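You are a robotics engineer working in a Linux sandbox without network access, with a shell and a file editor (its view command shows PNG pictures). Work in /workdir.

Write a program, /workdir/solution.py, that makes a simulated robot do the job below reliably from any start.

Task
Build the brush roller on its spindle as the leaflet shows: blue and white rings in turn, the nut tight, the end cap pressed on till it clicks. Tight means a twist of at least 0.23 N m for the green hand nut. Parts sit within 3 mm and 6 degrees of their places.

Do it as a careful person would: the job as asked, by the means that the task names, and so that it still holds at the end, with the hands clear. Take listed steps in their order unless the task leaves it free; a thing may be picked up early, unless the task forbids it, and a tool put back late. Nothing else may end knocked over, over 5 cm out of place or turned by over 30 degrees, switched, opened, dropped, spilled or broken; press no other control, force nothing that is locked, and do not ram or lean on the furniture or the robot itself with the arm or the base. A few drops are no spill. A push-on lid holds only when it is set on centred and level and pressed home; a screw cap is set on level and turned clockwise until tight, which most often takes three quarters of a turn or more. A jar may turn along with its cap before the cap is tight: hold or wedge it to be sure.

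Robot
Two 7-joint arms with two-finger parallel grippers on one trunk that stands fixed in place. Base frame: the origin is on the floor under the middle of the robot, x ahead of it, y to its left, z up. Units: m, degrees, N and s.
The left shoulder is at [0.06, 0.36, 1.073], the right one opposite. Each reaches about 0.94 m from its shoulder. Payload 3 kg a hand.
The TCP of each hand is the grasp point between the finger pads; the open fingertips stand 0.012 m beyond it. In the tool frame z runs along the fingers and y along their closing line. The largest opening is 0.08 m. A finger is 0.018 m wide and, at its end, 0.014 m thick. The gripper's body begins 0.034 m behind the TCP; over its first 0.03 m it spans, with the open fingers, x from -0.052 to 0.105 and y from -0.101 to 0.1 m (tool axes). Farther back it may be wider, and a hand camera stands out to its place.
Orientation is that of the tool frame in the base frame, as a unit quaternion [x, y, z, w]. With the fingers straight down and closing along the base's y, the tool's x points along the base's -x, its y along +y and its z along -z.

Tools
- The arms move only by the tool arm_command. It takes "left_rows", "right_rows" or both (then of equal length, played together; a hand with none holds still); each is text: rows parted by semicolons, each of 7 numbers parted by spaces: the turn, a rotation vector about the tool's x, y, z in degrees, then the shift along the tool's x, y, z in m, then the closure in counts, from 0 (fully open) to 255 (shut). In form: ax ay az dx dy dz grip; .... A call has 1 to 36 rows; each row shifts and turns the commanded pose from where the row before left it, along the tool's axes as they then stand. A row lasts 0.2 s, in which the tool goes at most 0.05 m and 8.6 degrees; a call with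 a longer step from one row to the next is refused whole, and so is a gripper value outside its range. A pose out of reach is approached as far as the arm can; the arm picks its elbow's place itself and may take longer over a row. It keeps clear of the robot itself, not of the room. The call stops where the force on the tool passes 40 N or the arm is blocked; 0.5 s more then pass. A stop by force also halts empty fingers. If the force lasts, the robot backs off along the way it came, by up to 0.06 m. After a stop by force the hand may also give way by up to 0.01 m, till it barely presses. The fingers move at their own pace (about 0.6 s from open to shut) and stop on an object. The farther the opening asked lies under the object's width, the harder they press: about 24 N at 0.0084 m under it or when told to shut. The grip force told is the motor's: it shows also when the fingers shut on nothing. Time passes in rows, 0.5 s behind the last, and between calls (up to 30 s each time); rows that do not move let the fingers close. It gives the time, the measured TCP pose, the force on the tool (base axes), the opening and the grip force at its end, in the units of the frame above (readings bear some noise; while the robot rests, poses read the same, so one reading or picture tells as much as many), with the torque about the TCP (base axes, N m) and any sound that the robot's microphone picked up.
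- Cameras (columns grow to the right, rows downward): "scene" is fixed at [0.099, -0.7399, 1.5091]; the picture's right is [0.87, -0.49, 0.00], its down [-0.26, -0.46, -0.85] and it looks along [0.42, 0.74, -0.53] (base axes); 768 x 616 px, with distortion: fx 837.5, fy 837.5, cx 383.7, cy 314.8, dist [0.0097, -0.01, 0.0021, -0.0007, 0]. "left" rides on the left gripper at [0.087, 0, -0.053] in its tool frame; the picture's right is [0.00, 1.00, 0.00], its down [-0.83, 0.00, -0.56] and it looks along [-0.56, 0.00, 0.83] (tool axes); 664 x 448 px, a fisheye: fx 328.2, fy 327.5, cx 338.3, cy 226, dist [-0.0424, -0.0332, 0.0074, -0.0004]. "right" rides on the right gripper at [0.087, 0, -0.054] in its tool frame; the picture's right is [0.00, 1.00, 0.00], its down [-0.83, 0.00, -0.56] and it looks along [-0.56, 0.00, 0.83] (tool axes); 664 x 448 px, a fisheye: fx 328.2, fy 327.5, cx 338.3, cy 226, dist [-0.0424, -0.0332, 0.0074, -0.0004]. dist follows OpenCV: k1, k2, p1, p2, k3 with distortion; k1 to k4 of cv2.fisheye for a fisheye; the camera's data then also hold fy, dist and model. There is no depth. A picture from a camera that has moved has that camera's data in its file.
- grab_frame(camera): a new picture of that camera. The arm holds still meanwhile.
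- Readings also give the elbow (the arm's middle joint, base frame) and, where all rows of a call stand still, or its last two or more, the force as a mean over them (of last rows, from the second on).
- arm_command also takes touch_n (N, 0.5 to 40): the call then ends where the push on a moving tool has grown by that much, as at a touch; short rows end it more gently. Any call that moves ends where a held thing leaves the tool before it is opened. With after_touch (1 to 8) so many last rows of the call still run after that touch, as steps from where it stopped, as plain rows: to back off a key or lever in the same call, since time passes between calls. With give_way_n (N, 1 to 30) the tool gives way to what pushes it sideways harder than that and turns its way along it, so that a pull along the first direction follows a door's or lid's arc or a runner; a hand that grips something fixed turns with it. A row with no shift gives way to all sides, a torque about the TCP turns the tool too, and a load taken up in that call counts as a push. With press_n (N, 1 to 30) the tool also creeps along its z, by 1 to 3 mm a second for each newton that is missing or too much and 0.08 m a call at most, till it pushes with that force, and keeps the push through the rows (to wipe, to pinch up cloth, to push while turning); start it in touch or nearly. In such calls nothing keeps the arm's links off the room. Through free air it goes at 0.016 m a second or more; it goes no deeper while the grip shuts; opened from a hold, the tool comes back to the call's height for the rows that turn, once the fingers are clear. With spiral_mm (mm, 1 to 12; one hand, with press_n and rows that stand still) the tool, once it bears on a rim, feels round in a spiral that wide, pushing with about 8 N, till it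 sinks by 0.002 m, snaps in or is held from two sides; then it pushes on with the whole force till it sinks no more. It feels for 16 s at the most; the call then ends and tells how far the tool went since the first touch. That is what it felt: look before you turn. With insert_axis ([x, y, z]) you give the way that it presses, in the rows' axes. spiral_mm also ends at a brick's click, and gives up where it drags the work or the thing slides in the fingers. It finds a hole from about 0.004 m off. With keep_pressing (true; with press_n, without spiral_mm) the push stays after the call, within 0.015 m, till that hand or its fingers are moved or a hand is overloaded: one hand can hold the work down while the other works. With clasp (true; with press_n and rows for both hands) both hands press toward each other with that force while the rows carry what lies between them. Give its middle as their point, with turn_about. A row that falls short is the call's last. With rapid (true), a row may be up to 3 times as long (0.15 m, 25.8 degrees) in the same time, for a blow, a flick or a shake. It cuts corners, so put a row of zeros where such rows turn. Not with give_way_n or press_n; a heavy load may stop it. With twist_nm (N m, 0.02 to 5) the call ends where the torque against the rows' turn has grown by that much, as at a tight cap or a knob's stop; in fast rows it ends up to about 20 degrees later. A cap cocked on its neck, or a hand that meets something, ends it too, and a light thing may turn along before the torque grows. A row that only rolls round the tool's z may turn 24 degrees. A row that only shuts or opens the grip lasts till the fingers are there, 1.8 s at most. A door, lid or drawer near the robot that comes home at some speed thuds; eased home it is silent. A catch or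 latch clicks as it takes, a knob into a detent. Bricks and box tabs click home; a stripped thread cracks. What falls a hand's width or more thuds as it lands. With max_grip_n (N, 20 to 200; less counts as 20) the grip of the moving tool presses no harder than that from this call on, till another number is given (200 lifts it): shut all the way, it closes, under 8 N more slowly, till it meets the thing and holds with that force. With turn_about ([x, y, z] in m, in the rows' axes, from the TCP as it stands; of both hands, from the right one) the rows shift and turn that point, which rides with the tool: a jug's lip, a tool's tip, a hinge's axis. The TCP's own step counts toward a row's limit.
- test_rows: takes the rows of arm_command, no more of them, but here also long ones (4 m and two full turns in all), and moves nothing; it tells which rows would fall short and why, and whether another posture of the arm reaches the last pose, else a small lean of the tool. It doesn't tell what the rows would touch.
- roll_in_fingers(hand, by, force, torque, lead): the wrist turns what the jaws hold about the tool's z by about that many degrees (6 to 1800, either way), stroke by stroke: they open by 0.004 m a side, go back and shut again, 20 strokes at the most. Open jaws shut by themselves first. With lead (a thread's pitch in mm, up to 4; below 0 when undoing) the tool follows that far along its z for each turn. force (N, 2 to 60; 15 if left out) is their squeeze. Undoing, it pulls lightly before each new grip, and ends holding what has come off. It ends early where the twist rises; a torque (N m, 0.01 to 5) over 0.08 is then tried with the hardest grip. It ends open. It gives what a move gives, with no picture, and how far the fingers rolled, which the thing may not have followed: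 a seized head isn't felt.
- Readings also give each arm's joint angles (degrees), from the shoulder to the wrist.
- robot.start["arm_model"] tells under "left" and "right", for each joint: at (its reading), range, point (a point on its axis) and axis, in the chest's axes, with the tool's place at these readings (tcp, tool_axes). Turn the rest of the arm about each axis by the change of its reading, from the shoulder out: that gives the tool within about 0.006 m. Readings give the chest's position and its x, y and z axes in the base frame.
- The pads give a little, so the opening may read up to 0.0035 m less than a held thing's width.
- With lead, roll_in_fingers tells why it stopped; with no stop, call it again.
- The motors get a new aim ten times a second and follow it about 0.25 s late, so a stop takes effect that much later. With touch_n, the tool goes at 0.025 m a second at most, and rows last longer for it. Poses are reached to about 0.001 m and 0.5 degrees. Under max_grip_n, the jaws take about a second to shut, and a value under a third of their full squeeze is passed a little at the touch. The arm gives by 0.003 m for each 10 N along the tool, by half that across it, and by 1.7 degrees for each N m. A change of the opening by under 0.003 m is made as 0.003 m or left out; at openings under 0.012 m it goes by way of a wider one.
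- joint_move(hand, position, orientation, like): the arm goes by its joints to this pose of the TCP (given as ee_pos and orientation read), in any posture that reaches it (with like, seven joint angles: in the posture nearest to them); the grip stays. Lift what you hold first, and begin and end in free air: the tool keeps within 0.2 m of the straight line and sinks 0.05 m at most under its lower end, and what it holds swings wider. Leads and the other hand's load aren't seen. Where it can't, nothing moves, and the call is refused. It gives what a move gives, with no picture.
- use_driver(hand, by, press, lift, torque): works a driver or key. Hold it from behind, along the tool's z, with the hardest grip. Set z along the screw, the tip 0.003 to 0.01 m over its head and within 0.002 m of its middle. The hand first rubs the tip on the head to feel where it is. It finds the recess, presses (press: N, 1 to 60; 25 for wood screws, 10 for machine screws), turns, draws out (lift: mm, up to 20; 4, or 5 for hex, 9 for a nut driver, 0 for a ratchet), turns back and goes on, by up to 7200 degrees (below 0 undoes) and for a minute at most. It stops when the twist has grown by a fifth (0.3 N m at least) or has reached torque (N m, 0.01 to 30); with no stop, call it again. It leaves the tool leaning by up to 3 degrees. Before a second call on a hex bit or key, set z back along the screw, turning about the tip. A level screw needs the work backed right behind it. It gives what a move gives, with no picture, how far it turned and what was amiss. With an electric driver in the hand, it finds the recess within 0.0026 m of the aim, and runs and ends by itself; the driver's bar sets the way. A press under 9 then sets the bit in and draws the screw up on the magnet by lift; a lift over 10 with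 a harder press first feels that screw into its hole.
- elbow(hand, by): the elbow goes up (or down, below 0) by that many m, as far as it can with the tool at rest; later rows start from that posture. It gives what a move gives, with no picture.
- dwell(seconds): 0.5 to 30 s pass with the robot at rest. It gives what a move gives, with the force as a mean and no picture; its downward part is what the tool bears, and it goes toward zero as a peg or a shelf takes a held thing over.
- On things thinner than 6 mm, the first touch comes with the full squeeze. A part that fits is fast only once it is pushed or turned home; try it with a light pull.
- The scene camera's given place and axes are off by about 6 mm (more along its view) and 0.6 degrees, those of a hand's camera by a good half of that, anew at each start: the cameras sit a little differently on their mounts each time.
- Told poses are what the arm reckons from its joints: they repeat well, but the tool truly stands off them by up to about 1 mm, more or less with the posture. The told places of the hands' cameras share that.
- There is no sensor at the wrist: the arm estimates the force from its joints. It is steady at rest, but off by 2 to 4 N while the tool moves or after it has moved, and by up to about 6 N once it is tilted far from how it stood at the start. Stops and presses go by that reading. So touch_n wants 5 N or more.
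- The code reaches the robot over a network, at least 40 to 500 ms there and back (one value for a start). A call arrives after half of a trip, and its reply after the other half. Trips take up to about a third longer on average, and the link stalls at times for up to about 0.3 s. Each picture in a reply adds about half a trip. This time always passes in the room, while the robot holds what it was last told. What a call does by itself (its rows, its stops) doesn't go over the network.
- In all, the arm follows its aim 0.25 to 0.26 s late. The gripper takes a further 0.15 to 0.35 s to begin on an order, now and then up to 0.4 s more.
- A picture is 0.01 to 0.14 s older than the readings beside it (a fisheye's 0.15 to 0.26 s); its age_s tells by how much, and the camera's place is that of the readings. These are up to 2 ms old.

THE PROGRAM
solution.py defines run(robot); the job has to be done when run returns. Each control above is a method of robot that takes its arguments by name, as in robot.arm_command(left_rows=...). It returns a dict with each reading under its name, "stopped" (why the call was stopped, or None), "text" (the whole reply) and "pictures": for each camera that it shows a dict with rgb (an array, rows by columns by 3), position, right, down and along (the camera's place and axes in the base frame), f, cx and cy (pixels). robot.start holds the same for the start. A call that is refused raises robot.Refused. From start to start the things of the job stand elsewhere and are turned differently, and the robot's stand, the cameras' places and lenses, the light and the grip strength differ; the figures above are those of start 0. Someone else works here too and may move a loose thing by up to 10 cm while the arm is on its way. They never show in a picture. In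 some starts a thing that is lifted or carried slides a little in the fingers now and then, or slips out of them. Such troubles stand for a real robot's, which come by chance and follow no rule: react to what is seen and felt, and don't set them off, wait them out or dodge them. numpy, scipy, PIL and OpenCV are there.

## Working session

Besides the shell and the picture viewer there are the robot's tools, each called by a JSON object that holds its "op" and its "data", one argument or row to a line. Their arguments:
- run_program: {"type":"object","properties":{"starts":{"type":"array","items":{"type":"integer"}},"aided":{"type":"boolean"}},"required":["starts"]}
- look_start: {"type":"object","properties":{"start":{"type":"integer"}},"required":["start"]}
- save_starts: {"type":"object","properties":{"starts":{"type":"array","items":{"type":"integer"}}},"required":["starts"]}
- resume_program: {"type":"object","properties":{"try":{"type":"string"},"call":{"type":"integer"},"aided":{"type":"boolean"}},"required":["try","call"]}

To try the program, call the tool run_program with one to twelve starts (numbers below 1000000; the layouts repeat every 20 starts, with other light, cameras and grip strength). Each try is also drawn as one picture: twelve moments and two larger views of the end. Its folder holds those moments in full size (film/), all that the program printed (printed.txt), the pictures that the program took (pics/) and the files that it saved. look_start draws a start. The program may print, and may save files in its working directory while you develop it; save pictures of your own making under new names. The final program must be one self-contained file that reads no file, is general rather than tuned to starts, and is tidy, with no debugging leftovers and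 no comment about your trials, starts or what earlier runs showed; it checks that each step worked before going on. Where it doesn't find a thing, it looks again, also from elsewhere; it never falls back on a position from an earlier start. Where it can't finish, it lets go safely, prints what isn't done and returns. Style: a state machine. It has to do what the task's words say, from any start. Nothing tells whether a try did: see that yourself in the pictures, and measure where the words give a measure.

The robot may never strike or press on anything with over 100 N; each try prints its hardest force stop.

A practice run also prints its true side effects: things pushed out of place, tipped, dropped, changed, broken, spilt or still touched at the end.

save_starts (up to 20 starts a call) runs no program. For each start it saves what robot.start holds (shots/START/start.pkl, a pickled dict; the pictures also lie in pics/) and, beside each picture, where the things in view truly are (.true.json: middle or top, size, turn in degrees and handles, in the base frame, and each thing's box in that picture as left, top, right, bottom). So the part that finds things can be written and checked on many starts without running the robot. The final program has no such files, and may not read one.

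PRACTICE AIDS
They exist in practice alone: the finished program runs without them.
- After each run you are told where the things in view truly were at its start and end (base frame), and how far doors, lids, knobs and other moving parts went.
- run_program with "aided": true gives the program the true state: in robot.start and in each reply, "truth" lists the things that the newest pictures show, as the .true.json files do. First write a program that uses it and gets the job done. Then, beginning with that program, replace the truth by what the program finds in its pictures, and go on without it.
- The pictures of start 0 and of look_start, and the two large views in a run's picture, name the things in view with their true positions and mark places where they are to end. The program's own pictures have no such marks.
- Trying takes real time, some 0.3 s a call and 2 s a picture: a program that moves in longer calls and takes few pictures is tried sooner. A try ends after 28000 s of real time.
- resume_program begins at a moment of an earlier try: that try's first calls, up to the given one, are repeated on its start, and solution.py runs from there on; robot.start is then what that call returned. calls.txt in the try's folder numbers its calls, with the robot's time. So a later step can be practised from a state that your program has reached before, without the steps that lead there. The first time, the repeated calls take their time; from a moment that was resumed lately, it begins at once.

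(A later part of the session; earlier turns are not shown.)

{"op": "run_program", "data": {
  "starts": [43,66,20],
  "aided": true
}}

```text
start 43: the program ran to its end; ended at 295 s after 166 calls; force stops 0; side effects: none; picture: runs/014_start43/film.png
truly, at the start (base frame, m): yellow drive cog middle [0.751, 0.167, 0.756], turned 93.0 degrees; stiff blue brush ring middle [0.619, 0.426, 0.755], turned 89.0 degrees; orange spacer middle [0.472, 0.391, 0.746], turned -74.0 degrees; soft white brush ring middle [0.577, -0.203, 0.758], turned 79.0 degrees; orange spacer middle [0.495, 0.148, 0.754], turned 3.0 degrees; stiff blue brush ring middle [0.595, 0.202, 0.758], turned -15.0 degrees; orange spacer middle [0.673, -0.206, 0.756], turned -135.0 degrees; soft white brush ring middle [0.551, -0.039, 0.758], turned 31.0 degrees; orange spacer middle [0.665, -0.043, 0.756], turned -21.0 degrees; stiff blue brush ring middle [0.47, 0.3, 0.748], turned -83.0 degrees; black guard disc middle [0.719, -0.113, 0.754], turned -19.0 degrees; brass bush middle [0.526, 0.368, 0.756], turned -115.0 degrees; green hand nut middle [0.742, 0.025, 0.757], turned -157.0 degrees; red end cap middle [0.732, -0.198, 0.757], turned -33.0 degrees; spindle stand middle [0.64, 0.085, 0.861], turned -90.0 degrees; scrubber roller kit board middle [0.64, 0.085, 0.745], turned -90.0 degrees
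truly, at the end (base frame, m): yellow drive cog middle [0.751, 0.167, 0.756], turned 93.0 degrees; stiff blue brush ring middle [0.619, 0.426, 0.755], turned 89.0 degrees; orange spacer middle [0.472, 0.391, 0.746], turned -74.0 degrees; soft white brush ring middle [0.577, -0.203, 0.758], turned 79.0 degrees; orange spacer middle [0.495, 0.148, 0.753], turned 3.0 degrees; stiff blue brush ring middle [0.595, 0.202, 0.758], turned -15.0 degrees; orange spacer middle [0.673, -0.206, 0.756], turned -135.0 degrees; soft white brush ring middle [0.551, -0.039, 0.758], turned 31.0 degrees; orange spacer middle [0.665, -0.043, 0.756], turned -21.0 degrees; stiff blue brush ring middle [0.47, 0.3, 0.748], turned -83.0 degrees; black guard disc middle [0.719, -0.113, 0.754], turned -19.0 degrees; brass bush middle [0.526, 0.368, 0.756], turned -115.0 degrees; green hand nut middle [0.598, -0.119, 0.757], turned -15.0 degrees; red end cap middle [0.535, -0.106, 0.757], turned 108.0 degrees
Not done: red end cap.

start 66: the program ran to its end; ended at 124 s after 73 calls; force stops 0; side effects: none; picture: runs/014_start66/film.png
truly, at the start (base frame, m): yellow drive cog middle [0.66, 0.271, 0.756], turned -79.0 degrees; stiff blue brush ring middle [0.546, 0.219, 0.758], turned 14.0 degrees; orange spacer middle [0.474, 0.103, 0.746], turned -113.0 degrees; soft white brush ring middle [0.747, -0.016, 0.758], turned -12.0 degrees; orange spacer middle [0.774, 0.063, 0.756], turned -94.0 degrees; stiff blue brush ring middle [0.736, 0.236, 0.758], turned 171.0 degrees; orange spacer middle [0.552, -0.305, 0.756], turned -90.0 degrees; soft white brush ring middle [0.546, -0.185, 0.758], turned -81.0 degrees; orange spacer middle [0.664, -0.115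, 0.756], turned 55.0 degrees; stiff blue brush ring middle [0.563, 0.107, 0.758], turned 142.0 degrees; black guard disc middle [0.746, -0.193, 0.754], turned 130.0 degrees; brass bush middle [0.711, 0.146, 0.756], turned -147.0 degrees; green hand nut middle [0.662, -0.204, 0.757], turned -114.0 degrees; red end cap middle [0.57, -0.112, 0.757], turned -101.0 degrees; spindle stand middle [0.64, -0.015, 0.861], turned -90.0 degrees; scrubber roller kit board middle [0.64, -0.015, 0.745], turned -90.0 degrees
truly, at the end (base frame, m): yellow drive cog middle [0.66, 0.271, 0.756], turned -79.0 degrees; stiff blue brush ring middle [0.579, 0.213, 0.778], turned -110.0 degrees; orange spacer middle [0.474, 0.103, 0.746], turned -113.0 degrees; soft white brush ring middle [0.747, -0.016, 0.758], turned -12.0 degrees; orange spacer middle [0.774, 0.063, 0.756], turned -94.0 degrees; stiff blue brush ring middle [0.736, 0.236, 0.758], turned 171.0 degrees; orange spacer middle [0.552, -0.305, 0.756], turned -90.0 degrees; soft white brush ring middle [0.546, -0.185, 0.758], turned -81.0 degrees; orange spacer middle [0.664, -0.115, 0.756], turned 55.0 degrees; stiff blue brush ring middle [0.563, 0.107, 0.758], turned 142.0 degrees; black guard disc middle [0.746, -0.193, 0.754], turned 130.0 degrees; brass bush middle [0.711, 0.146, 0.756], turned -147.0 degrees; green hand nut middle [0.662, -0.204, 0.757], turned -114.0 degrees; red end cap middle [0.57, -0.112, 0.757], turned -101.0 degrees
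Giving up after repeated attempts to choose.
Not done: blue brush ring, orange spacer, white brush ring, orange spacer, blue brush ring, orange spacer, white brush ring, orange spacer, blue brush ring, black guard disc, brass bush, green hand nut, red end cap.

start 20: the program ran to its end; ended at 383 s after 191 calls; force stops 0; side effects: none; picture: runs/014_start20/film.png
truly, at the start (base frame, m): yellow drive cog middle [0.801, 0.379, 0.756], turned 88.0 degrees; stiff blue brush ring middle [0.569, 0.275, 0.758], turned -74.0 degrees; orange spacer middle [0.734, 0.416, 0.756], turned -76.0 degrees; soft white brush ring middle [0.584, 0.07, 0.758], turned -168.0 degrees; orange spacer middle [0.524, 0.378, 0.746], turned -8.0 degrees; stiff blue brush ring middle [0.69, 0.26, 0.758], turned -90.0 degrees; orange spacer middle [0.807, 0.085, 0.756], turned -121.0 degrees; soft white brush ring middle [0.581, -0.098, 0.758], turned -22.0 degrees; orange spacer middle [0.784, -0.053, 0.756], turned 80.0 degrees; stiff blue brush ring middle [0.606, 0.378, 0.758], turned -23.0 degrees; black guard disc middle [0.717, -0.057, 0.754], turned 115.0 degrees; brass bush middle [0.825, 0.258, 0.756], turned -131.0 degrees; green hand nut middle [0.775, 0.01, 0.757], turned -90.0 degrees; red end cap middle [0.699, -0.136, 0.757], turned 104.0 degrees; spindle stand middle [0.69, 0.135, 0.861], turned -90.0 degrees; scrubber roller kit board middle [0.69, 0.135, 0.745], turned -90.0 degrees
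truly, at the end (base frame, m): yellow drive cog middle [0.801, 0.379, 0.756], turned 88.0 degrees; stiff blue brush ring middle [0.608, 0.271, 0.758], turned 77.0 degrees; orange spacer middle [0.734, 0.416, 0.756], turned -76.0 degrees; soft white brush ring middle [0.584, 0.07, 0.758], turned -168.0 degrees; orange spacer middle [0.524, 0.378, 0.746], turned -8.0 degrees; stiff blue brush ring middle [0.69, 0.26, 0.758], turned -90.0 degrees; orange spacer middle [0.807, 0.085, 0.756], turned -121.0 degrees; soft white brush ring middle [0.581, -0.098, 0.758], turned -22.0 degrees; orange spacer middle [0.784, -0.053, 0.756], turned 80.0 degrees; stiff blue brush ring middle [0.606, 0.378, 0.758], turned -23.0 degrees; black guard disc middle [0.717, -0.057, 0.754], turned 115.0 degrees; brass bush middle [0.825, 0.258, 0.756], turned -132.0 degrees; green hand nut middle [0.7, 0.357, 0.757], turned 32.0 degrees; red end cap middle [0.644, 0.431, 0.757], turned 166.0 degrees
Not done: red end cap.
```

```bash
cd /workdir && f() { awk '/ (choose|approach) 1/{p=1} p' runs/$1/log.txt | grep -E "^   (identify|plan_grasp|still)|STOP|REF|shift|lost|Trace|out of" | cut -c1-190; }; f 014_start43; echo; f 014_start66 | head -12; echo; f 014_start20
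```

```text
#31 joint_move REFUSED it found no way there; nothing moved
#32 66s r  p=[0.4932, 0.1938, 1.0686] e=[113.7, 29.5, -16.5] F=[-0.4, -1.0, 0.5] Mz=0.14 w=0.067 g=0.1  ['right hand out of reach, approached as far as the arm can: row 18 (row 18: the arm w
#33 joint_move REFUSED it found no way there; nothing moved
#34 67s r  p=[0.4933, 0.1936, 1.0683] e=[113.7, 29.4, -16.4] F=[-0.3, -1.0, 0.5] Mz=0.15 w=0.067 g=0.0  ['right hand out of reach, approached as far as the arm can: row 1 (row 1: the arm wou
   plan_grasp 4.5s nut [0.7418, 0.0261, 0.7573] tilt=180 q=0.48 -> right yaw=10 lean=172 open=0.047 cost=0.7 put=-8
   identify 0.5s nut [0.7423, 0.0264, 0.7574] tilt=0 q=0.51 err=[0.3, 1.4, 0.4] tilt=0 [0, 0.51, 1.0, 90, 0.25, 0.97, 90, 0.2, 0.89, 90, 0.24, 0.91]
===== 12 nut shift 1
   plan_grasp 0.8s nut [0.5957, -0.1198, 0.7575] tilt=180 q=0.51 -> right yaw=30 lean=150 open=0.047 cost=0.5 put=52
   identify 0.2s nut [0.5951, -0.1192, 0.7575] tilt=0 q=0.49 err=[0.1, 0.8, 0.5] tilt=0 
===== 12 nut shift 2
   plan_grasp 0.3s nut [0.5957, -0.1197, 0.7677] tilt=90 q=0.49 -> right yaw=0 lean=66 open=0.047 cost=1.4 put=52
   still_there 0.1s GONE
   identify 0.0s no nut [ 0.606 -0.122  0.74 ]
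   identify 0.1s no nut [0.998 0.364 0.74 ]
   identify 0.1s no nut [0.982 0.38  0.74 ]
   identify 0.6s nut [0.5987, -0.1211, 0.7694] tilt=90 q=0.46 err=[-0.3, 1.9, 1.4] tilt=90 [90, 0.46, 0.9, 90, 0.45, 0.81, 90, 0.46, 0.9]
   plan_grasp 0.1s nut [0.5987, -0.1211, 0.7694] tilt=90 q=0.46 -> right yaw=-180 lean=66 open=0.047 cost=3.0 put=52
   identify 0.5s nut [0.5982, -0.1224, 0.7688] tilt=90 q=0.50 err=[-0.8, 0.6, 0.8] tilt=90 [90, 0.5, 0.99, 90, 0.49, 0.99, 90, 0.44, 0.98, 90, 0.49, 0.99]
===== 12 nut shift 3
   plan_grasp 0.2s nut [0.5957, -0.1195, 0.7575] tilt=0 q=0.50 -> right yaw=20 lean=0 open=0.051 cost=0.0 put=None
   identify 0.5s nut [0.5983, -0.1183, 0.7571] tilt=0 q=0.50 err=[0.3, 1.7, 0.1] tilt=0 [0, 0.5, 1.0, 90, 0.26, 0.89, 90, 0.26, 0.9, 90, 0.2, 0.83]
#109 201s r {'touch_n': 7} p=[0.598, -0.1183, 0.7629] e=[19.7, 0.1, 0.2] F=[0.2, 0.6, 0.5] Mz=0.07 w=0.0353 g=29.3 STOP  the force on the tool changed by as much as was asked 
   plan_grasp 1.1s cap [0.7315, -0.1967, 0.7584] tilt=180 q=0.61 -> right yaw=-20 lean=156 open=0.028 cost=2.0 put=52
   identify 0.3s cap [0.7329, -0.1968, 0.7571] tilt=0 q=0.62 err=[0.9, 1.2, 0.1] tilt=0 [0, 0.62, 1.0, 90, 0.51, 1.0, 90, 0.52, 1.0, 90, 0.58, 1.0]
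===== 13 cap shift 1
   plan_grasp 0.1s cap [0.5362, -0.1053, 0.7582] tilt=90 q=0.62 -> right yaw=-200 lean=60 open=0.028 cost=2.2 put=52
   identify 0.4s cap [0.5299, -0.1061, 0.7587] tilt=90 q=0.64 err=[-1.1, 0.9, 0.7] tilt=90 [0, 0.57, 1.0, 90, 0.52, 1.0, 90, 0.48, 1.0, 90, 0.64, 1.0]
   plan_grasp 0.1s cap [0.5299, -0.1061, 0.7587] tilt=90 q=0.64 -> right yaw=-200 lean=60 open=0.028 cost=3.0 put=52
   identify 0.4s cap [0.5307, -0.1064, 0.7585] tilt=90 q=0.61 err=[-0.3, 0.6, 0.5] tilt=90 [0, 0.57, 1.0, 90, 0.61, 1.0, 90, 0.5, 1.0, 90, 0.5, 1.0]
===== 13 cap shift 2
   plan_grasp 0.2s cap [0.5361, -0.1044, 0.7575] tilt=0 q=0.61 -> right yaw=30 lean=0 open=0.032 cost=0.0 put=None
   identify 0.3s cap [0.5361, -0.1044, 0.7587] tilt=0 q=0.59 err=[0.1, 1.6, 1.7] tilt=180 [0, 0.59, 1.0, 90, 0.56, 1.0, 90, 0.56, 1.0, 90, 0.48, 1.0]

   identify 0.2s blue [0.546, 0.2194, 0.758] tilt=0 q=0.59 err=[-0.0, 0.4, 0.0] tilt=0 
===== 1 blue shift 1
#41 joint_move REFUSED it found no way there; nothing moved
#43 joint_move REFUSED it found no way there; nothing moved
   plan_grasp 0.1s blue [0.5831, 0.2126, 0.7765] tilt=90 q=0.59 -> left yaw=-20 lean=60 open=0.067 cost=-0.5 put=52
   plan_grasp 0.1s blue [0.5831, 0.2126, 0.7765] tilt=90 q=0.59 -> left yaw=-20 lean=60 open=0.067 cost=-0.5 put=52
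   plan_grasp 0.1s blue [0.5831, 0.2126, 0.7765] tilt=90 q=0.59 -> left yaw=-20 lean=60 open=0.067 cost=-0.5 put=52
   plan_grasp 0.1s blue [0.5831, 0.2126, 0.7765] tilt=90 q=0.59 -> left yaw=-20 lean=60 open=0.067 cost=-0.5 put=52
   plan_grasp 0.2s blue [0.5831, 0.2126, 0.7765] tilt=90 q=0.59 -> left yaw=-20 lean=60 open=0.067 cost=-0.5 put=52
   plan_grasp 0.1s blue [0.5831, 0.2126, 0.7765] tilt=90 q=0.59 -> left yaw=-20 lean=60 open=0.067 cost=-0.5 put=52
   plan_grasp 0.1s blue [0.5831, 0.2126, 0.7765] tilt=90 q=0.59 -> left yaw=-20 lean=60 open=0.067 cost=-0.5 put=52
   plan_grasp 0.2s blue [0.5831, 0.2126, 0.7765] tilt=90 q=0.59 -> left yaw=-20 lean=60 open=0.067 cost=-0.5 put=52

   identify 0.2s blue [0.5684, 0.2758, 0.7567] tilt=0 q=0.56 err=[-0.6, 0.8, -1.3] tilt=0 
===== 1 blue shift 1
   plan_grasp 0.1s blue [0.6055, 0.2683, 0.7768] tilt=90 q=0.56 -> left yaw=0 lean=66 open=0.067 cost=1.2 put=52
   identify 0.6s blue [0.6021, 0.2642, 0.7774] tilt=90 q=0.48 err=[-0.9, 0.2, -0.6] tilt=90 [90, 0.48, 0.85, 90, 0.48, 0.85, 90, 0.48, 0.85, 90, 0.27, 0.74]
===== 1 blue shift 2
   plan_grasp 1.2s nut [0.7759, 0.0099, 0.7557] tilt=180 q=0.51 -> right yaw=10 lean=150 open=0.047 cost=1.5 put=52
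   identify 0.1s nut [0.7757, 0.009, 0.7573] tilt=0 q=0.50 err=[0.7, -1.0, 0.3] tilt=0 
===== 12 nut shift 1
   plan_grasp 0.1s nut [0.6273, -0.0124, 0.7669] tilt=90 q=0.50 -> left yaw=-60 lean=66 open=0.047 cost=5.0 put=52
   still_there 0.1s GONE
   identify 0.0s no nut [ 0.634 -0.016  0.739]
   identify 1.0s nut [0.6334, -0.0141, 0.7672] tilt=90 q=0.52 err=[1.4, -2.1, -0.8] tilt=90 [0, 0.47, 0.81, 90, 0.52, 1.0, 90, 0.47, 0.97, 90, 0.5, 0.99]
   plan_grasp 0.1s nut [0.6334, -0.0141, 0.7672] tilt=90 q=0.52 -> right yaw=-49 lean=74 open=0.047 cost=4.2 put=52
   identify 0.5s nut [0.6333, -0.0162, 0.7677] tilt=90 q=0.47 err=[1.3, -4.2, -0.3] tilt=90 [90, 0.47, 0.99, 90, 0.46, 0.99, 90, 0.46, 0.99, 90, 0.46, 0.99]
   plan_grasp 0.1s nut [0.6333, -0.0162, 0.7677] tilt=90 q=0.47 -> left yaw=-59 lean=66 open=0.047 cost=4.9 put=52
   identify 0.5s nut [0.6334, -0.0147, 0.7671] tilt=90 q=0.47 err=[1.4, -2.7, -0.9] tilt=90 [90, 0.47, 1.0, 90, 0.47, 1.0, 90, 0.46, 1.0, 0, 0.29, 0.9]
===== 12 nut shift 2
   plan_grasp 0.3s nut [0.6999, 0.3551, 0.7567] tilt=0 q=0.47 -> left yaw=0 lean=-0 open=0.051 cost=0.0 put=None
   identify 0.4s nut [0.6993, 0.3581, 0.754] tilt=0 q=0.48 err=[-1.7, 1.1, -3.0] tilt=180 [0, 0.48, 1.0, 90, 0.25, 0.93, 90, 0.23, 0.88, 90, 0.28, 0.88]
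#133 275s l {'touch_n': 7} p=[0.6992, 0.3579, 0.7622] e=[0.1, 0.1, -0.3] F=[-0.4, -0.1, 0.1] Mz=-0.07 w=0.0354 g=22.9 STOP  the force on the tool changed by as much as was asked 
   plan_grasp 0.9s cap [0.6995, -0.1365, 0.7573] tilt=180 q=0.62 -> right yaw=20 lean=150 open=0.028 cost=0.2 put=52
   identify 0.4s cap [0.7, -0.1369, 0.7571] tilt=0 q=0.61 err=[1.0, -0.9, 0.1] tilt=0 [0, 0.61, 1.0, 90, 0.55, 1.0, 90, 0.49, 1.0, 90, 0.51, 1.0]
===== 13 cap shift 1
   plan_grasp 0.2s cap [0.6198, -0.0265, 0.7574] tilt=90 q=0.61 -> left yaw=-60 lean=74 open=0.028 cost=6.4 put=52
   identify 0.4s cap [0.6222, -0.0257, 0.7577] tilt=90 q=0.63 err=[-0.8, 2.3, -0.3] tilt=90 [0, 0.61, 1.0, 90, 0.52, 1.0, 90, 0.51, 1.0, 90, 0.63, 1.0]
===== 13 cap shift 2
   plan_grasp 0.3s cap [0.6395, 0.4264, 0.7567] tilt=0 q=0.63 -> left yaw=30 lean=-0 open=0.032 cost=0.3 put=None
   still_there 0.1s GONE
   identify 0.2s cap [0.6445, 0.4303, 0.757] tilt=0 q=0.53 err=[-0.5, 1.3, -0.0] tilt=180 [0, 0.53, 1.0, 90, 0.52, 1.0, 90, 0.44, 1.0, 90, 0.44, 1.0]
   plan_grasp 0.2s cap [0.6445, 0.4303, 0.757] tilt=0 q=0.53 -> left yaw=20 lean=0 open=0.032 cost=0.1 put=None
   identify 0.3s cap [0.6437, 0.4299, 0.7583] tilt=0 q=0.57 err=[-1.3, 0.9, 1.3] tilt=180 [0, 0.57, 1.0, 90, 0.54, 1.0, 90, 0.45, 1.0, 90, 0.47, 1.0]
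```

```bash
cd /workdir && ls dev dev/src && wc -l dev/src/*
```

```text
dev:
base.py
build.sh
cam.py
data.py
e1.py
e2.py
e3.py
e4.py
e5.py
e6.py
e7.py
e8.py
ed.py
inj1.py
kin.py
l1.png
l2.png
rec.py
scene_a.png
scene_b.png
scene_c.png
sph.py
src
sumlog.py
t1.py
t10.py
t11.py
t12.py
t13.py
t14.py
t15.py
t16.py
t17.py
t18.py
t19.py
t2.py
t20.py
t21.py
t22.py
t23.py
t24.py
t25.py
t26.py
t27.py
t28.py
t3.py
t4.py
t5.py
t6.py
t7.py
t8.py
t9.py
t_cal.py
t_hard.py
t_plan.py
tnut.py
truth.py
v.png
wrap.py

dev/src:
a_head.py
b_view.py
b_vz_fit.py
c_motion.py
c_survey.py
c_tparts.py
c_uplan.py
d_job.py
  156 dev/src/a_head.py
  144 dev/src/b_view.py
  224 dev/src/b_vz_fit.py
  304 dev/src/c_motion.py
  170 dev/src/c_survey.py
  137 dev/src/c_tparts.py
  190 dev/src/c_uplan.py
  414 dev/src/d_job.py
 1739 total
```

```bash
cd /workdir/dev && cat src/a_head.py src/c_motion.py
```

```text
"""Builds the brush roller on its spindle.

A state machine: survey the table with the hand cameras, then for each part in the
leaflet's order find it, grasp it, thread it on the spindle, fasten it and check it.
Lengths are metres, angles degrees, poses are in the robot's base frame.
"""
from collections import Counter, namedtuple
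from dataclasses import dataclass, field, replace
from functools import lru_cache
from itertools import product

import cv2
import numpy as np
from scipy.optimize import least_squares
from scipy.spatial import cKDTree
from scipy.spatial.transform import Rotation

# ---------------------------------------------------------------- the kit

# bore: half its width; chamfers and recess (of the rim behind the face): at the bottom and at the top
Shape = namedtuple("Shape", "label radius height bore keyed chamfers recess hub lobes ripple hues",
                   defaults=(False, (0.0002, 0.0002), (0.0, 0.0), 0.0, 0, 0.0, None))
SHAPES = {
    "cog": Shape("yellow drive cog", 0.0259, 0.012, 0.0064, True, recess=(0.0011, 0.0003), lobes=20, ripple=0.0014,
                 hues=(42, 70)),
    "blue": Shape("blue brush ring", 0.0276, 0.016, 0.0064, True, recess=(0.0013, 0.001), hub=0.0126, hues=(205, 245)),
    "white": Shape("white brush ring", 0.0276, 0.016, 0.0064, True, recess=(0.0017, 0.0005), hub=0.0126),
    "spacer": Shape("orange spacer", 0.0143, 0.012, 0.0074, False, (0.0006, 0.0004), (0.0007, 0.0), hues=(13, 35)),
    "disc": Shape("black guard disc", 0.0277, 0.009, 0.0064, True),
    "bush": Shape("brass bush", 0.0117, 0.012, 0.0042, False, (0.0006, 0.0004), (0.0006, 0.0), hues=(35, 62)),
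    "nut": Shape("green hand nut", 0.0177, 0.015, 0.0039, False, (0.0008, 0.0006), (0.0035, 0.0), lobes=8,
                 ripple=0.0014, hues=(110, 155)),
    "cap": Shape("red end cap", 0.0082, 0.015, 0.0, False, (0.0002, 0.0015), (0.0005, 0.0), hues=(-20, 13)),
}
ORDER = ("cog", "blue", "spacer", "white", "spacer", "blue", "spacer", "white",
         "spacer", "blue", "disc", "bush", "nut", "cap")
ONE_WAY_UP = ("nut", "cap")

BOARD_HALF = np.array([0.14, 0.33])
BOARD_THICKNESS, BOARD_BEVEL = 0.010, 0.0023
PLATE_HALF = 0.06
PLATE_TOP, COLLAR_TOP, SHOULDER, TIP = 0.014, 0.036, 0.187, 0.223  # over the stand's foot
COLLAR_RADIUS, SHAFT_FLATS, STUD_RADIUS = 0.018, 0.006, 0.004

# ---------------------------------------------------------------- the gripper

FINGERTIP, PALM, FINGER_HALF, FINGER_THICKNESS, MAX_OPENING = 0.012, 0.034, 0.009, 0.014, 0.08
CAMERA = np.array([0.087, 0.0, -0.053])
TOUCH = 6  # N

UP = np.array([0.0, 0.0, 1.0])
FINGERS_DOWN = np.diag([-1.0, 1.0, -1.0])


# ---------------------------------------------------------------- geometry

def unit(v):
    v = np.asarray(v, float)
    return v / (np.linalg.norm(v, axis=-1, keepdims=True) + 1e-12)


def turn(rotvec):
    return cv2.Rodrigues(np.asarray(rotvec, float).reshape(3, 1))[0]


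def rotvec(R):
    return Rotation.from_matrix(R).as_rotvec()


def about_z(degrees):
    return turn(UP * np.radians(degrees))


def swing(a, b):
    """The shortest rotation that takes direction a to direction b."""
    axis = np.cross(a, b)
    if np.linalg.norm(axis) < 1e-9 and a @ b < 0:
        axis = np.cross(a, [0.6, 0.8, 0.1])
    return turn(unit(axis) * np.arccos(np.clip(a @ b, -1, 1)))


def angle(a, b):
    return float(np.degrees(np.arccos(np.clip(unit(a) @ unit(b), -1, 1))))


def turn_between(Ra, Rb):
    return float(np.degrees(np.linalg.norm(rotvec(Ra.T @ Rb))))


def wrap(degrees, period=360.0):
    return (degrees + period / 2) % period - period / 2


def bearing(v):
    return float(np.degrees(np.arctan2(v[1], v[0])))


def pointing_down(yaw, lean=0.0):
    """Tool axes with the fingers down; a positive lean raises the camera's side."""
    return about_z(yaw) @ FINGERS_DOWN @ turn([0, np.radians(lean), 0])


def between(pose_a, pose_b, step, step_degrees):
    """Poses along the straight way from a to b, without a itself."""
    (pa, Ra), (pb, Rb) = pose_a, pose_b
    w = rotvec(Ra.T @ Rb)
    n = int(np.ceil(max(1, np.linalg.norm(pb - pa) / step, turn_between(Ra, Rb) / step_degrees)))
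    return [(pa + (pb - pa) * i / n, Ra @ turn(w * i / n)) for i in range(1, n + 1)]


@dataclass(eq=False)
class Part:
    """A part's pose: the third column of axes is its axis, the first points at a bore's corner."""
    kind: str
    centre: np.ndarray
    axes: np.ndarray = field(default_factory=lambda: np.eye(3))
    quality: float = 0.0

    @property
    def shape(self):
        return SHAPES[self.kind]

    @property
    def axis(self):
        return self.axes[:, 2]

    @property
    def tilt(self):
        """By how much it is turned from standing the right way up."""
        tilt = angle(self.axis, UP)
        return tilt if self.kind in ONE_WAY_UP else min(tilt, 180 - tilt)

    def half_extent(self, direction):
        along = abs(self.axis @ direction)
        return self.shape.height / 2 * along + self.shape.radius * np.sqrt(max(0, 1 - along ** 2))

    def flipped(self):
        return replace(self, axes=self.axes * [1, -1, -1])

    def seen_from(self, p, R):
        return replace(self, centre=R.T @ (self.centre - p), axes=R.T @ self.axes)

    def carried_to(self, p, R):
        return replace(self, centre=p + R @ self.centre, axes=R @ self.axes)


@dataclass
class Stand:
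    """The spindle stand; yaw points at a corner of the hexagonal shaft."""
    foot: np.ndarray
    yaw: float

    def at(self, height):
        return self.foot + UP * height


# ---------------------------------------------------------------- the room and the arms

def hand_spheres():
    """Spheres (x, y, z, radius) in the tool frame that cover the gripper's body and the wrist."""
    s = [(0, y, -0.054, 0.021) for y in np.linspace(-0.083, 0.083, 11)]
    s += [(0, y, z, 0.029) for y in np.linspace(-0.076, 0.076, 7) for z in (-0.075, -0.095)]
    s += [(0, y, -0.128, 0.028) for y in (-0.065, 0.065)]
    s += [(-0.041, y, z, 0.015) for y in (-0.01, 0.01) for z in (-0.056, -0.075)]
    s += [(0.09, 0, -0.067, 0.022), (0.065, 0, -0.079, 0.012), (0.044, 0, -0.089, 0.012)]
    s += [(0, 0, z, r) for z, r in ((-0.125, 0.046), (-0.16, 0.048), (-0.2, 0.052), (-0.245, 0.052))]
    return np.array(s, float)


def finger_spheres(opening):
    inner, outer = opening / 2, opening / 2 + FINGER_THICKNESS
    s = [(x, side * y, z, 0) for side in (-1, 1) for x in (-FINGER_HALF, 0, FINGER_HALF)
         for y in (inner, (inner + outer) / 2, outer) for z in (FINGERTIP, 0.003, -0.006)]
    s += [(0, side * (inner + 0.016), -0.022, 0.012) for side in (-1, 1)]
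    return np.array(s, float)


def placed(spheres, p, R):
    return np.c_[spheres[:, :3] @ R.T + p, spheres[:, 3]]


def prism_distance(sideways, above):
    """Signed distance to a body that reaches down for ever, from its distances in plan and height."""
    return np.hypot(np.maximum(sideways, 0), np.maximum(above, 0)) + np.minimum(np.maximum(sideways, above), 0)


def rectangle_distance(points, centre, yaw, half):
    d = np.abs(((points - centre) @ about_z(yaw))[..., :2]) - half
    return prism_distance(d[..., 0], d[..., 1])


class Room:
    """What is known of the table and the things on it."""
    BODY = hand_spheres() + [0, 0, 0, 0.003]

    def __init__(self):
        self.stand = None
        self.board = None  # a Stand too: the middle of its top, and its yaw
        self.parts = []
        self.leaflet = None  # the box that its face bounds: middle, axes and half sizes
        self.cloths = None  # a tree of points that fill them
        self.stack = COLLAR_TOP
        self.ground = None  # which cells of PLAN are table or board where a part could lie

    @property
    def table(self):
        return self.board.foot[2] - BOARD_THICKNESS

    @property
    def safe_height(self):
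        return self.stand.foot[2] + TIP + 0.09

    def outside_board(self, points):
        return rectangle_distance(points, self.board.foot, self.board.yaw, BOARD_HALF)

    def outside_plate(self, points):
        return rectangle_distance(points, self.stand.foot, self.stand.yaw, PLATE_HALF)

    def outside_leaflet(self, points):
        if self.leaflet is None:
            return np.ones(points.shape[:-1])
        middle, axes, half = self.leaflet
        d = np.abs((points - middle) @ axes) - half
        return prism_distance(prism_distance(d[..., 0], d[..., 1]), d[..., 2])

    def floor_under(self, points):
        return (self.table + BOARD_THICKNESS * (self.outside_board(points) < 0)
                + PLATE_TOP * (self.outside_plate(points) < 0))

    def missing(self, kinds):
        """How many parts of these kinds are not on the map."""
        return Counter(kinds) - Counter(part.kind for part in self.parts)

    def is_vacant(self, spot):
        """Whether neither the spindle nor a known part stands at a spot."""
        taken = [(self.stand.foot, COLLAR_RADIUS + 0.005)] + [(part.centre, 0.7 * part.shape.radius) for part in self.parts]
        return all(np.linalg.norm((spot - centre)[:2]) > radius for centre, radius in taken)

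    def bare_board(self):
        """Points all over the board, clear of its rim and of the stand."""
        grid = np.mgrid[-1:1:40j, -1:1:90j, 0:1].reshape(3, -1).T * np.r_[BOARD_HALF - 0.01, 0]
        points = self.board.foot + grid @ about_z(self.board.yaw).T
        return points[self.outside_plate(points) > 0.02] if self.stand else points

    def spindle_hides(self, eye, points):
        """Which points the spindle, with what is on it, hides from the eye."""
        hidden, to_eye, to_axis = False, eye - points, (self.stand.foot - points)[..., :2]
        share = np.sum(to_axis * to_eye[..., :2], -1) / (np.sum(to_eye[..., :2] ** 2, -1) + 1e-9)
        for radius, height in ((0.011, TIP + 0.005), (0.033 if self.stack > COLLAR_TOP else 0.022, self.stack + 0.004)):
            below_top = np.clip((self.stand.foot[2] + height - points[..., 2]) / to_eye[..., 2], 0, 1)
            nearest = to_eye[..., :2] * np.clip(share, 0, below_top)[..., None]
            hidden |= np.linalg.norm(to_axis - nearest, axis=-1) < radius
        return hidden

    def clearance(self, spheres, ignore=None, spindle=True, daring=0.0):
        """Each sphere's room to the surfaces and, with safety margins taken off, to the things.

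        daring is the share of the margins that the fingertips give up; the rest of the arm gives up half as much.
        """
        points, radius = spheres[:, :3], spheres[:, 3]
        z, foot = points[:, 2], self.stand.foot
        surfaces = np.minimum(z - self.table, prism_distance(self.outside_board(points) - 0.002, z - self.board.foot[2]))
        surfaces = np.minimum(surfaces, prism_distance(self.outside_plate(points) - 0.003, z - foot[2] - PLATE_TOP))
        things = [(self.outside_leaflet(points), 0.012), (self.cloths.query(points, distance_upper_bound=0.15)[0], 0.012)]
        if spindle:
            off_axis = np.linalg.norm(points[:, :2] - foot[:2], axis=1)
            things += [(prism_distance(off_axis - SHAFT_FLATS, z - foot[2] - TIP), 0.014),
                       (prism_distance(off_axis - 0.028, z - foot[2] - self.stack), 0.006)]
        for part in self.parts:
            if part is not ignore:
                sideways = np.linalg.norm(points[:, :2] - part.centre[:2], axis=1) - part.shape.radius
                things.append((prism_distance(sideways, z - part.centre[2] - part.half_extent(UP)), 0.003))
        care = 1 - daring * np.where(radius > 0, 0.5, 1.0)
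        return surfaces - radius, np.min([distance - margin * care for distance, margin in things], axis=0) - radius

    def hand_clearance(self, p, R, opening, ignore=None, daring=0.0):
        spheres = placed(np.vstack([self.BODY, finger_spheres(opening)]), p, R)
        surfaces, things = self.clearance(spheres, ignore, daring=daring)
        return surfaces.min(), things.min()


class Arm:
    """The kinematics of one arm; it follows a path as the controller does, with the least joint motion."""
    FOREARM = ((0, 0, 0.055), (0, 0.04, 0.055), (0, 0.08, 0.055), (0.05, 0.085, 0.044), (0.09, 0.08, 0.04),
               (0.13, 0.07, 0.04), (0.17, 0.055, 0.043), (0.21, 0.02, 0.06), (0.26, 0, 0.06), (0.31, 0, 0.06))

    def __init__(self, start, name):
        model = start["arm_model"][name]
        chest, origin = np.array(start["chest axes"]).T, np.array(start["chest position"])
        self.side = 1 if name == "left" else -1
        self.zero = np.radians(model["at"])
        self.limits = np.radians(model["range"])
        self.points = np.array(model["point"]) @ chest.T + origin
        self.axes = unit(np.array(model["axis"]) @ chest.T)
        self.tool = chest @ model["tcp"] + origin, Rotation.from_matrix(chest @ np.array(model["tool_axes"]).T).as_matrix()
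        self.shoulder = self.points[0]

    def forward(self, q):
        R, t = np.eye(3), np.zeros(3)
        points, axes = np.empty((7, 3)), np.empty((7, 3))
        for i in range(7):
            points[i], axes[i] = R @ self.points[i] + t, R @ self.axes[i]
            R = R @ turn(self.axes[i] * (q[i] - self.zero[i]))
            t = points[i] - R @ self.points[i]
        return R @ self.tool[0] + t, R @ self.tool[1], points, axes

    def solve(self, q, p, R, elbow_out=None, rounds=6):
        """Joint angles near q for a pose, None if out of reach; elbow_out leans the elbow away from the trunk."""
        for _ in range(rounds):
            p0, R0, points, axes = self.forward(q)
            J = np.vstack([np.cross(axes, p0 - points).T, axes.T])
            error = np.r_[p - p0, cv2.Rodrigues(R @ R0.T)[0].ravel()]
            if elbow_out is not None:
                J = np.vstack([J, np.r_[np.cross(axes[:3], axes[3])[:, 2], np.zeros(4)]])
                error = np.r_[error, -self.side * np.sin(np.radians(elbow_out)) - axes[3, 2]]
            if np.abs(error).max() < 1e-3:
                margin = np.radians([8, 8, 8, 16, 8, 8, 10])
                return q if np.all((q > self.limits[:, 0] + margin) & (q < self.limits[:, 1] - margin)) else None
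            step = J.T @ np.linalg.solve(J @ J.T + 1e-4 * np.eye(len(J)), error)
            q = q + step * min(1.0, 0.5 / np.abs(step).max())
        return None

    def posture(self, p, R, elbow_out=0.0):
        """The plain elbow-up posture for a pose."""
        if np.linalg.norm(p - R[:, 2] * 0.207 - self.shoulder) > 0.805:
            return None
        q = np.radians([-self.side * bearing(p - self.shoulder), 25, 0, 100, 0, 55, 0])
        _, R0, _, axes = self.forward(q)
        x = swing(R[:, 2], R0[:, 2]) @ R[:, 0]
        roll = np.degrees(np.arctan2(np.cross(R0[:, 0], x) @ axes[6], R0[:, 0] @ x))
        middle = np.degrees(self.limits[6].mean())
        q[6] = np.radians(middle + wrap(roll - middle))
        return self.solve(q, p, R, elbow_out, rounds=25)

    def spheres(self, q):
        _, _, points, axes = self.forward(q)
        back, inward = self.side * axes[4], -self.side * axes[5]
        return np.array([[*(points[4] + back * b + inward * i), r] for b, i, r in self.FOREARM] + [[*points[3], 0.08]])

    def follow(self, q, poses, room, opening, ignore=None, spindle=True, daring=0.0):
        """The joint angles at the end of a path through the poses, None if it is out of reach or not clear."""
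        here = self.forward(q)[:2]
        gripper = np.vstack([room.BODY, finger_spheres(opening)])
        for goal in poses:
            for p, R in between(here, goal, 0.025, 10):
                q = self.solve(q, p, R)
                if q is None:
                    return None
                spheres = np.vstack([placed(gripper, p, R), self.spheres(q)])
                if np.min(room.clearance(spheres, ignore, spindle, daring)) < -0.001:
                    return None
            here = goal
        return q


class Hand:
    """One arm with its gripper and camera, as the job commands it."""

    def __init__(self, robot, name):
        self.robot, self.name = robot, name
        self.arm = Arm(robot.start, name)
        self.closure = 0
        self.mount = np.zeros(6)  # the camera's shift and turn on its mount
        self.gain = np.ones(3)  # its white balance
        self.heard = ""
        self.read(robot.start)

    def read(self, reply):
        """Takes in a reply's readings; True if nothing stopped the call."""
        self.p = np.array(reply[self.name + "_ee_pos"], float)
        self.R = Rotation.from_quat(reply[self.name + "_orientation"]).as_matrix()
        self.q = np.radians(reply[self.name + "_joint angles"])
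        self.width = reply[self.name + "_width"]
        self.twist = reply[self.name + "_moment"][2]
        self.stopped = reply.get("stopped") or ""
        self.heard += "".join(line for line in reply.get("text", "").splitlines() if line.startswith("heard"))
        return not self.stopped

    def is_at(self, p, R):
        return np.linalg.norm(self.p - p) < 0.005 and turn_between(self.R, R) < 3

    def send(self, rows, **options):
        """Plays rows of six numbers; True if nothing stopped them."""
        for first in range(0, len(rows), 36):
            text = "; ".join(" ".join(f"{v:.6f}" for v in row) + f" {self.closure}" for row in rows[first:first + 36])
            if not self.read(self.robot.arm_command(**{self.name + "_rows": text}, **options)):
                return False
        return True

    def travel(self, poses, step=0.04, rest=0, **options):
        """Goes straight from pose to pose, then stands still for rest rows."""
        rows, (p, R) = [], (self.p, self.R)
        for goal in poses:
            for p1, R1 in between((p, R), goal, step, 7.5):
                rows.append([*np.degrees(rotvec(R.T @ R1)), *(R.T @ (p1 - p))])
                p, R = p1, R1
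        return self.send(rows + [np.zeros(6)] * rest, **options)

    def move(self, p, R=None, **options):
        return self.travel([(p, self.R if R is None else R)], **options)

    def lower_to(self, p, R):
        """Goes down gently, and on again after a touch as long as it gets any farther."""
        for _ in range(3):
            before = self.p
            if self.move(p, R, step=0.005, touch_n=TOUCH + 1) or np.linalg.norm(self.p - before) < 0.001:
                break

    def rise_to(self, height):
        return self.p[2] > height - 0.002 or self.move(np.r_[self.p[:2], height], step=0.03)

    def jump(self, p, R, q=None):
        """Goes by the joints to a pose high over the table, in the posture q or else the plain one."""
        q = self.arm.posture(p, R, 10) if q is None else q
        q = self.q if q is None else q
        for _ in range(2):
            try:
                self.read(self.robot.joint_move(hand=self.name, position=p.tolist(), like=np.degrees(q).tolist(),
                                                orientation=Rotation.from_matrix(R).as_quat().tolist()))
                break
            except self.robot.Refused:
                shares = np.linspace(0, 1, 9)[1:]
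                self.travel([(self.p + (p - self.p) * t, self.arm.forward(self.q + (q - self.q) * t)[1]) for t in shares]
                            + [(p, R)])
        return self.is_at(p, R)

    def roll(self, degrees, rest=0):
        """Turns the tool about its own z; gives the twist about the upright that it then bears."""
        count = int(abs(degrees) // 20) + 1
        self.send([[0, 0, degrees / count, 0, 0, 0]] * count + [np.zeros(6)] * rest)
        return self.twist

    def rolled(self):
        """How far the wrist stands turned about the tool's z from the middle of its range."""
        sense = np.sign(self.arm.forward(self.q)[3][6] @ self.R[:, 2])
        return np.degrees(self.q[6] - self.arm.limits[6].mean()) * sense

    def press(self, newtons, rows=3, **options):
        """Pushes straight down."""
        self.send([np.zeros(6)] * rows, press_n=newtons, insert_axis=(self.R.T @ -UP).tolist(), **options)

    def set_opening(self, opening):
        self.closure = int(np.clip(round(255 * (1 - opening / MAX_OPENING)), 0, 255))

    def jaws(self, opening):
        self.set_opening(opening)
        self.send([np.zeros(6)])

    def holds(self):
        return self.closure == 255 and self.width > 0.004

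    def spans(self, kind):
        """Whether the jaws hold a part of a kind across its diameter."""
        return self.holds() and -0.005 < self.width - 2 * SHAPES[kind].radius < 0.002

    def look_from(self, p, R):
        """Goes to a pose and takes a picture, once the arm has come to rest."""
        self.move(p, R, rest=2)
        picture = self.robot.grab_frame(camera=self.name)["pictures"][self.name]
        return View(picture, self.mount, (self.p, self.R), self.width, self.gain)
```

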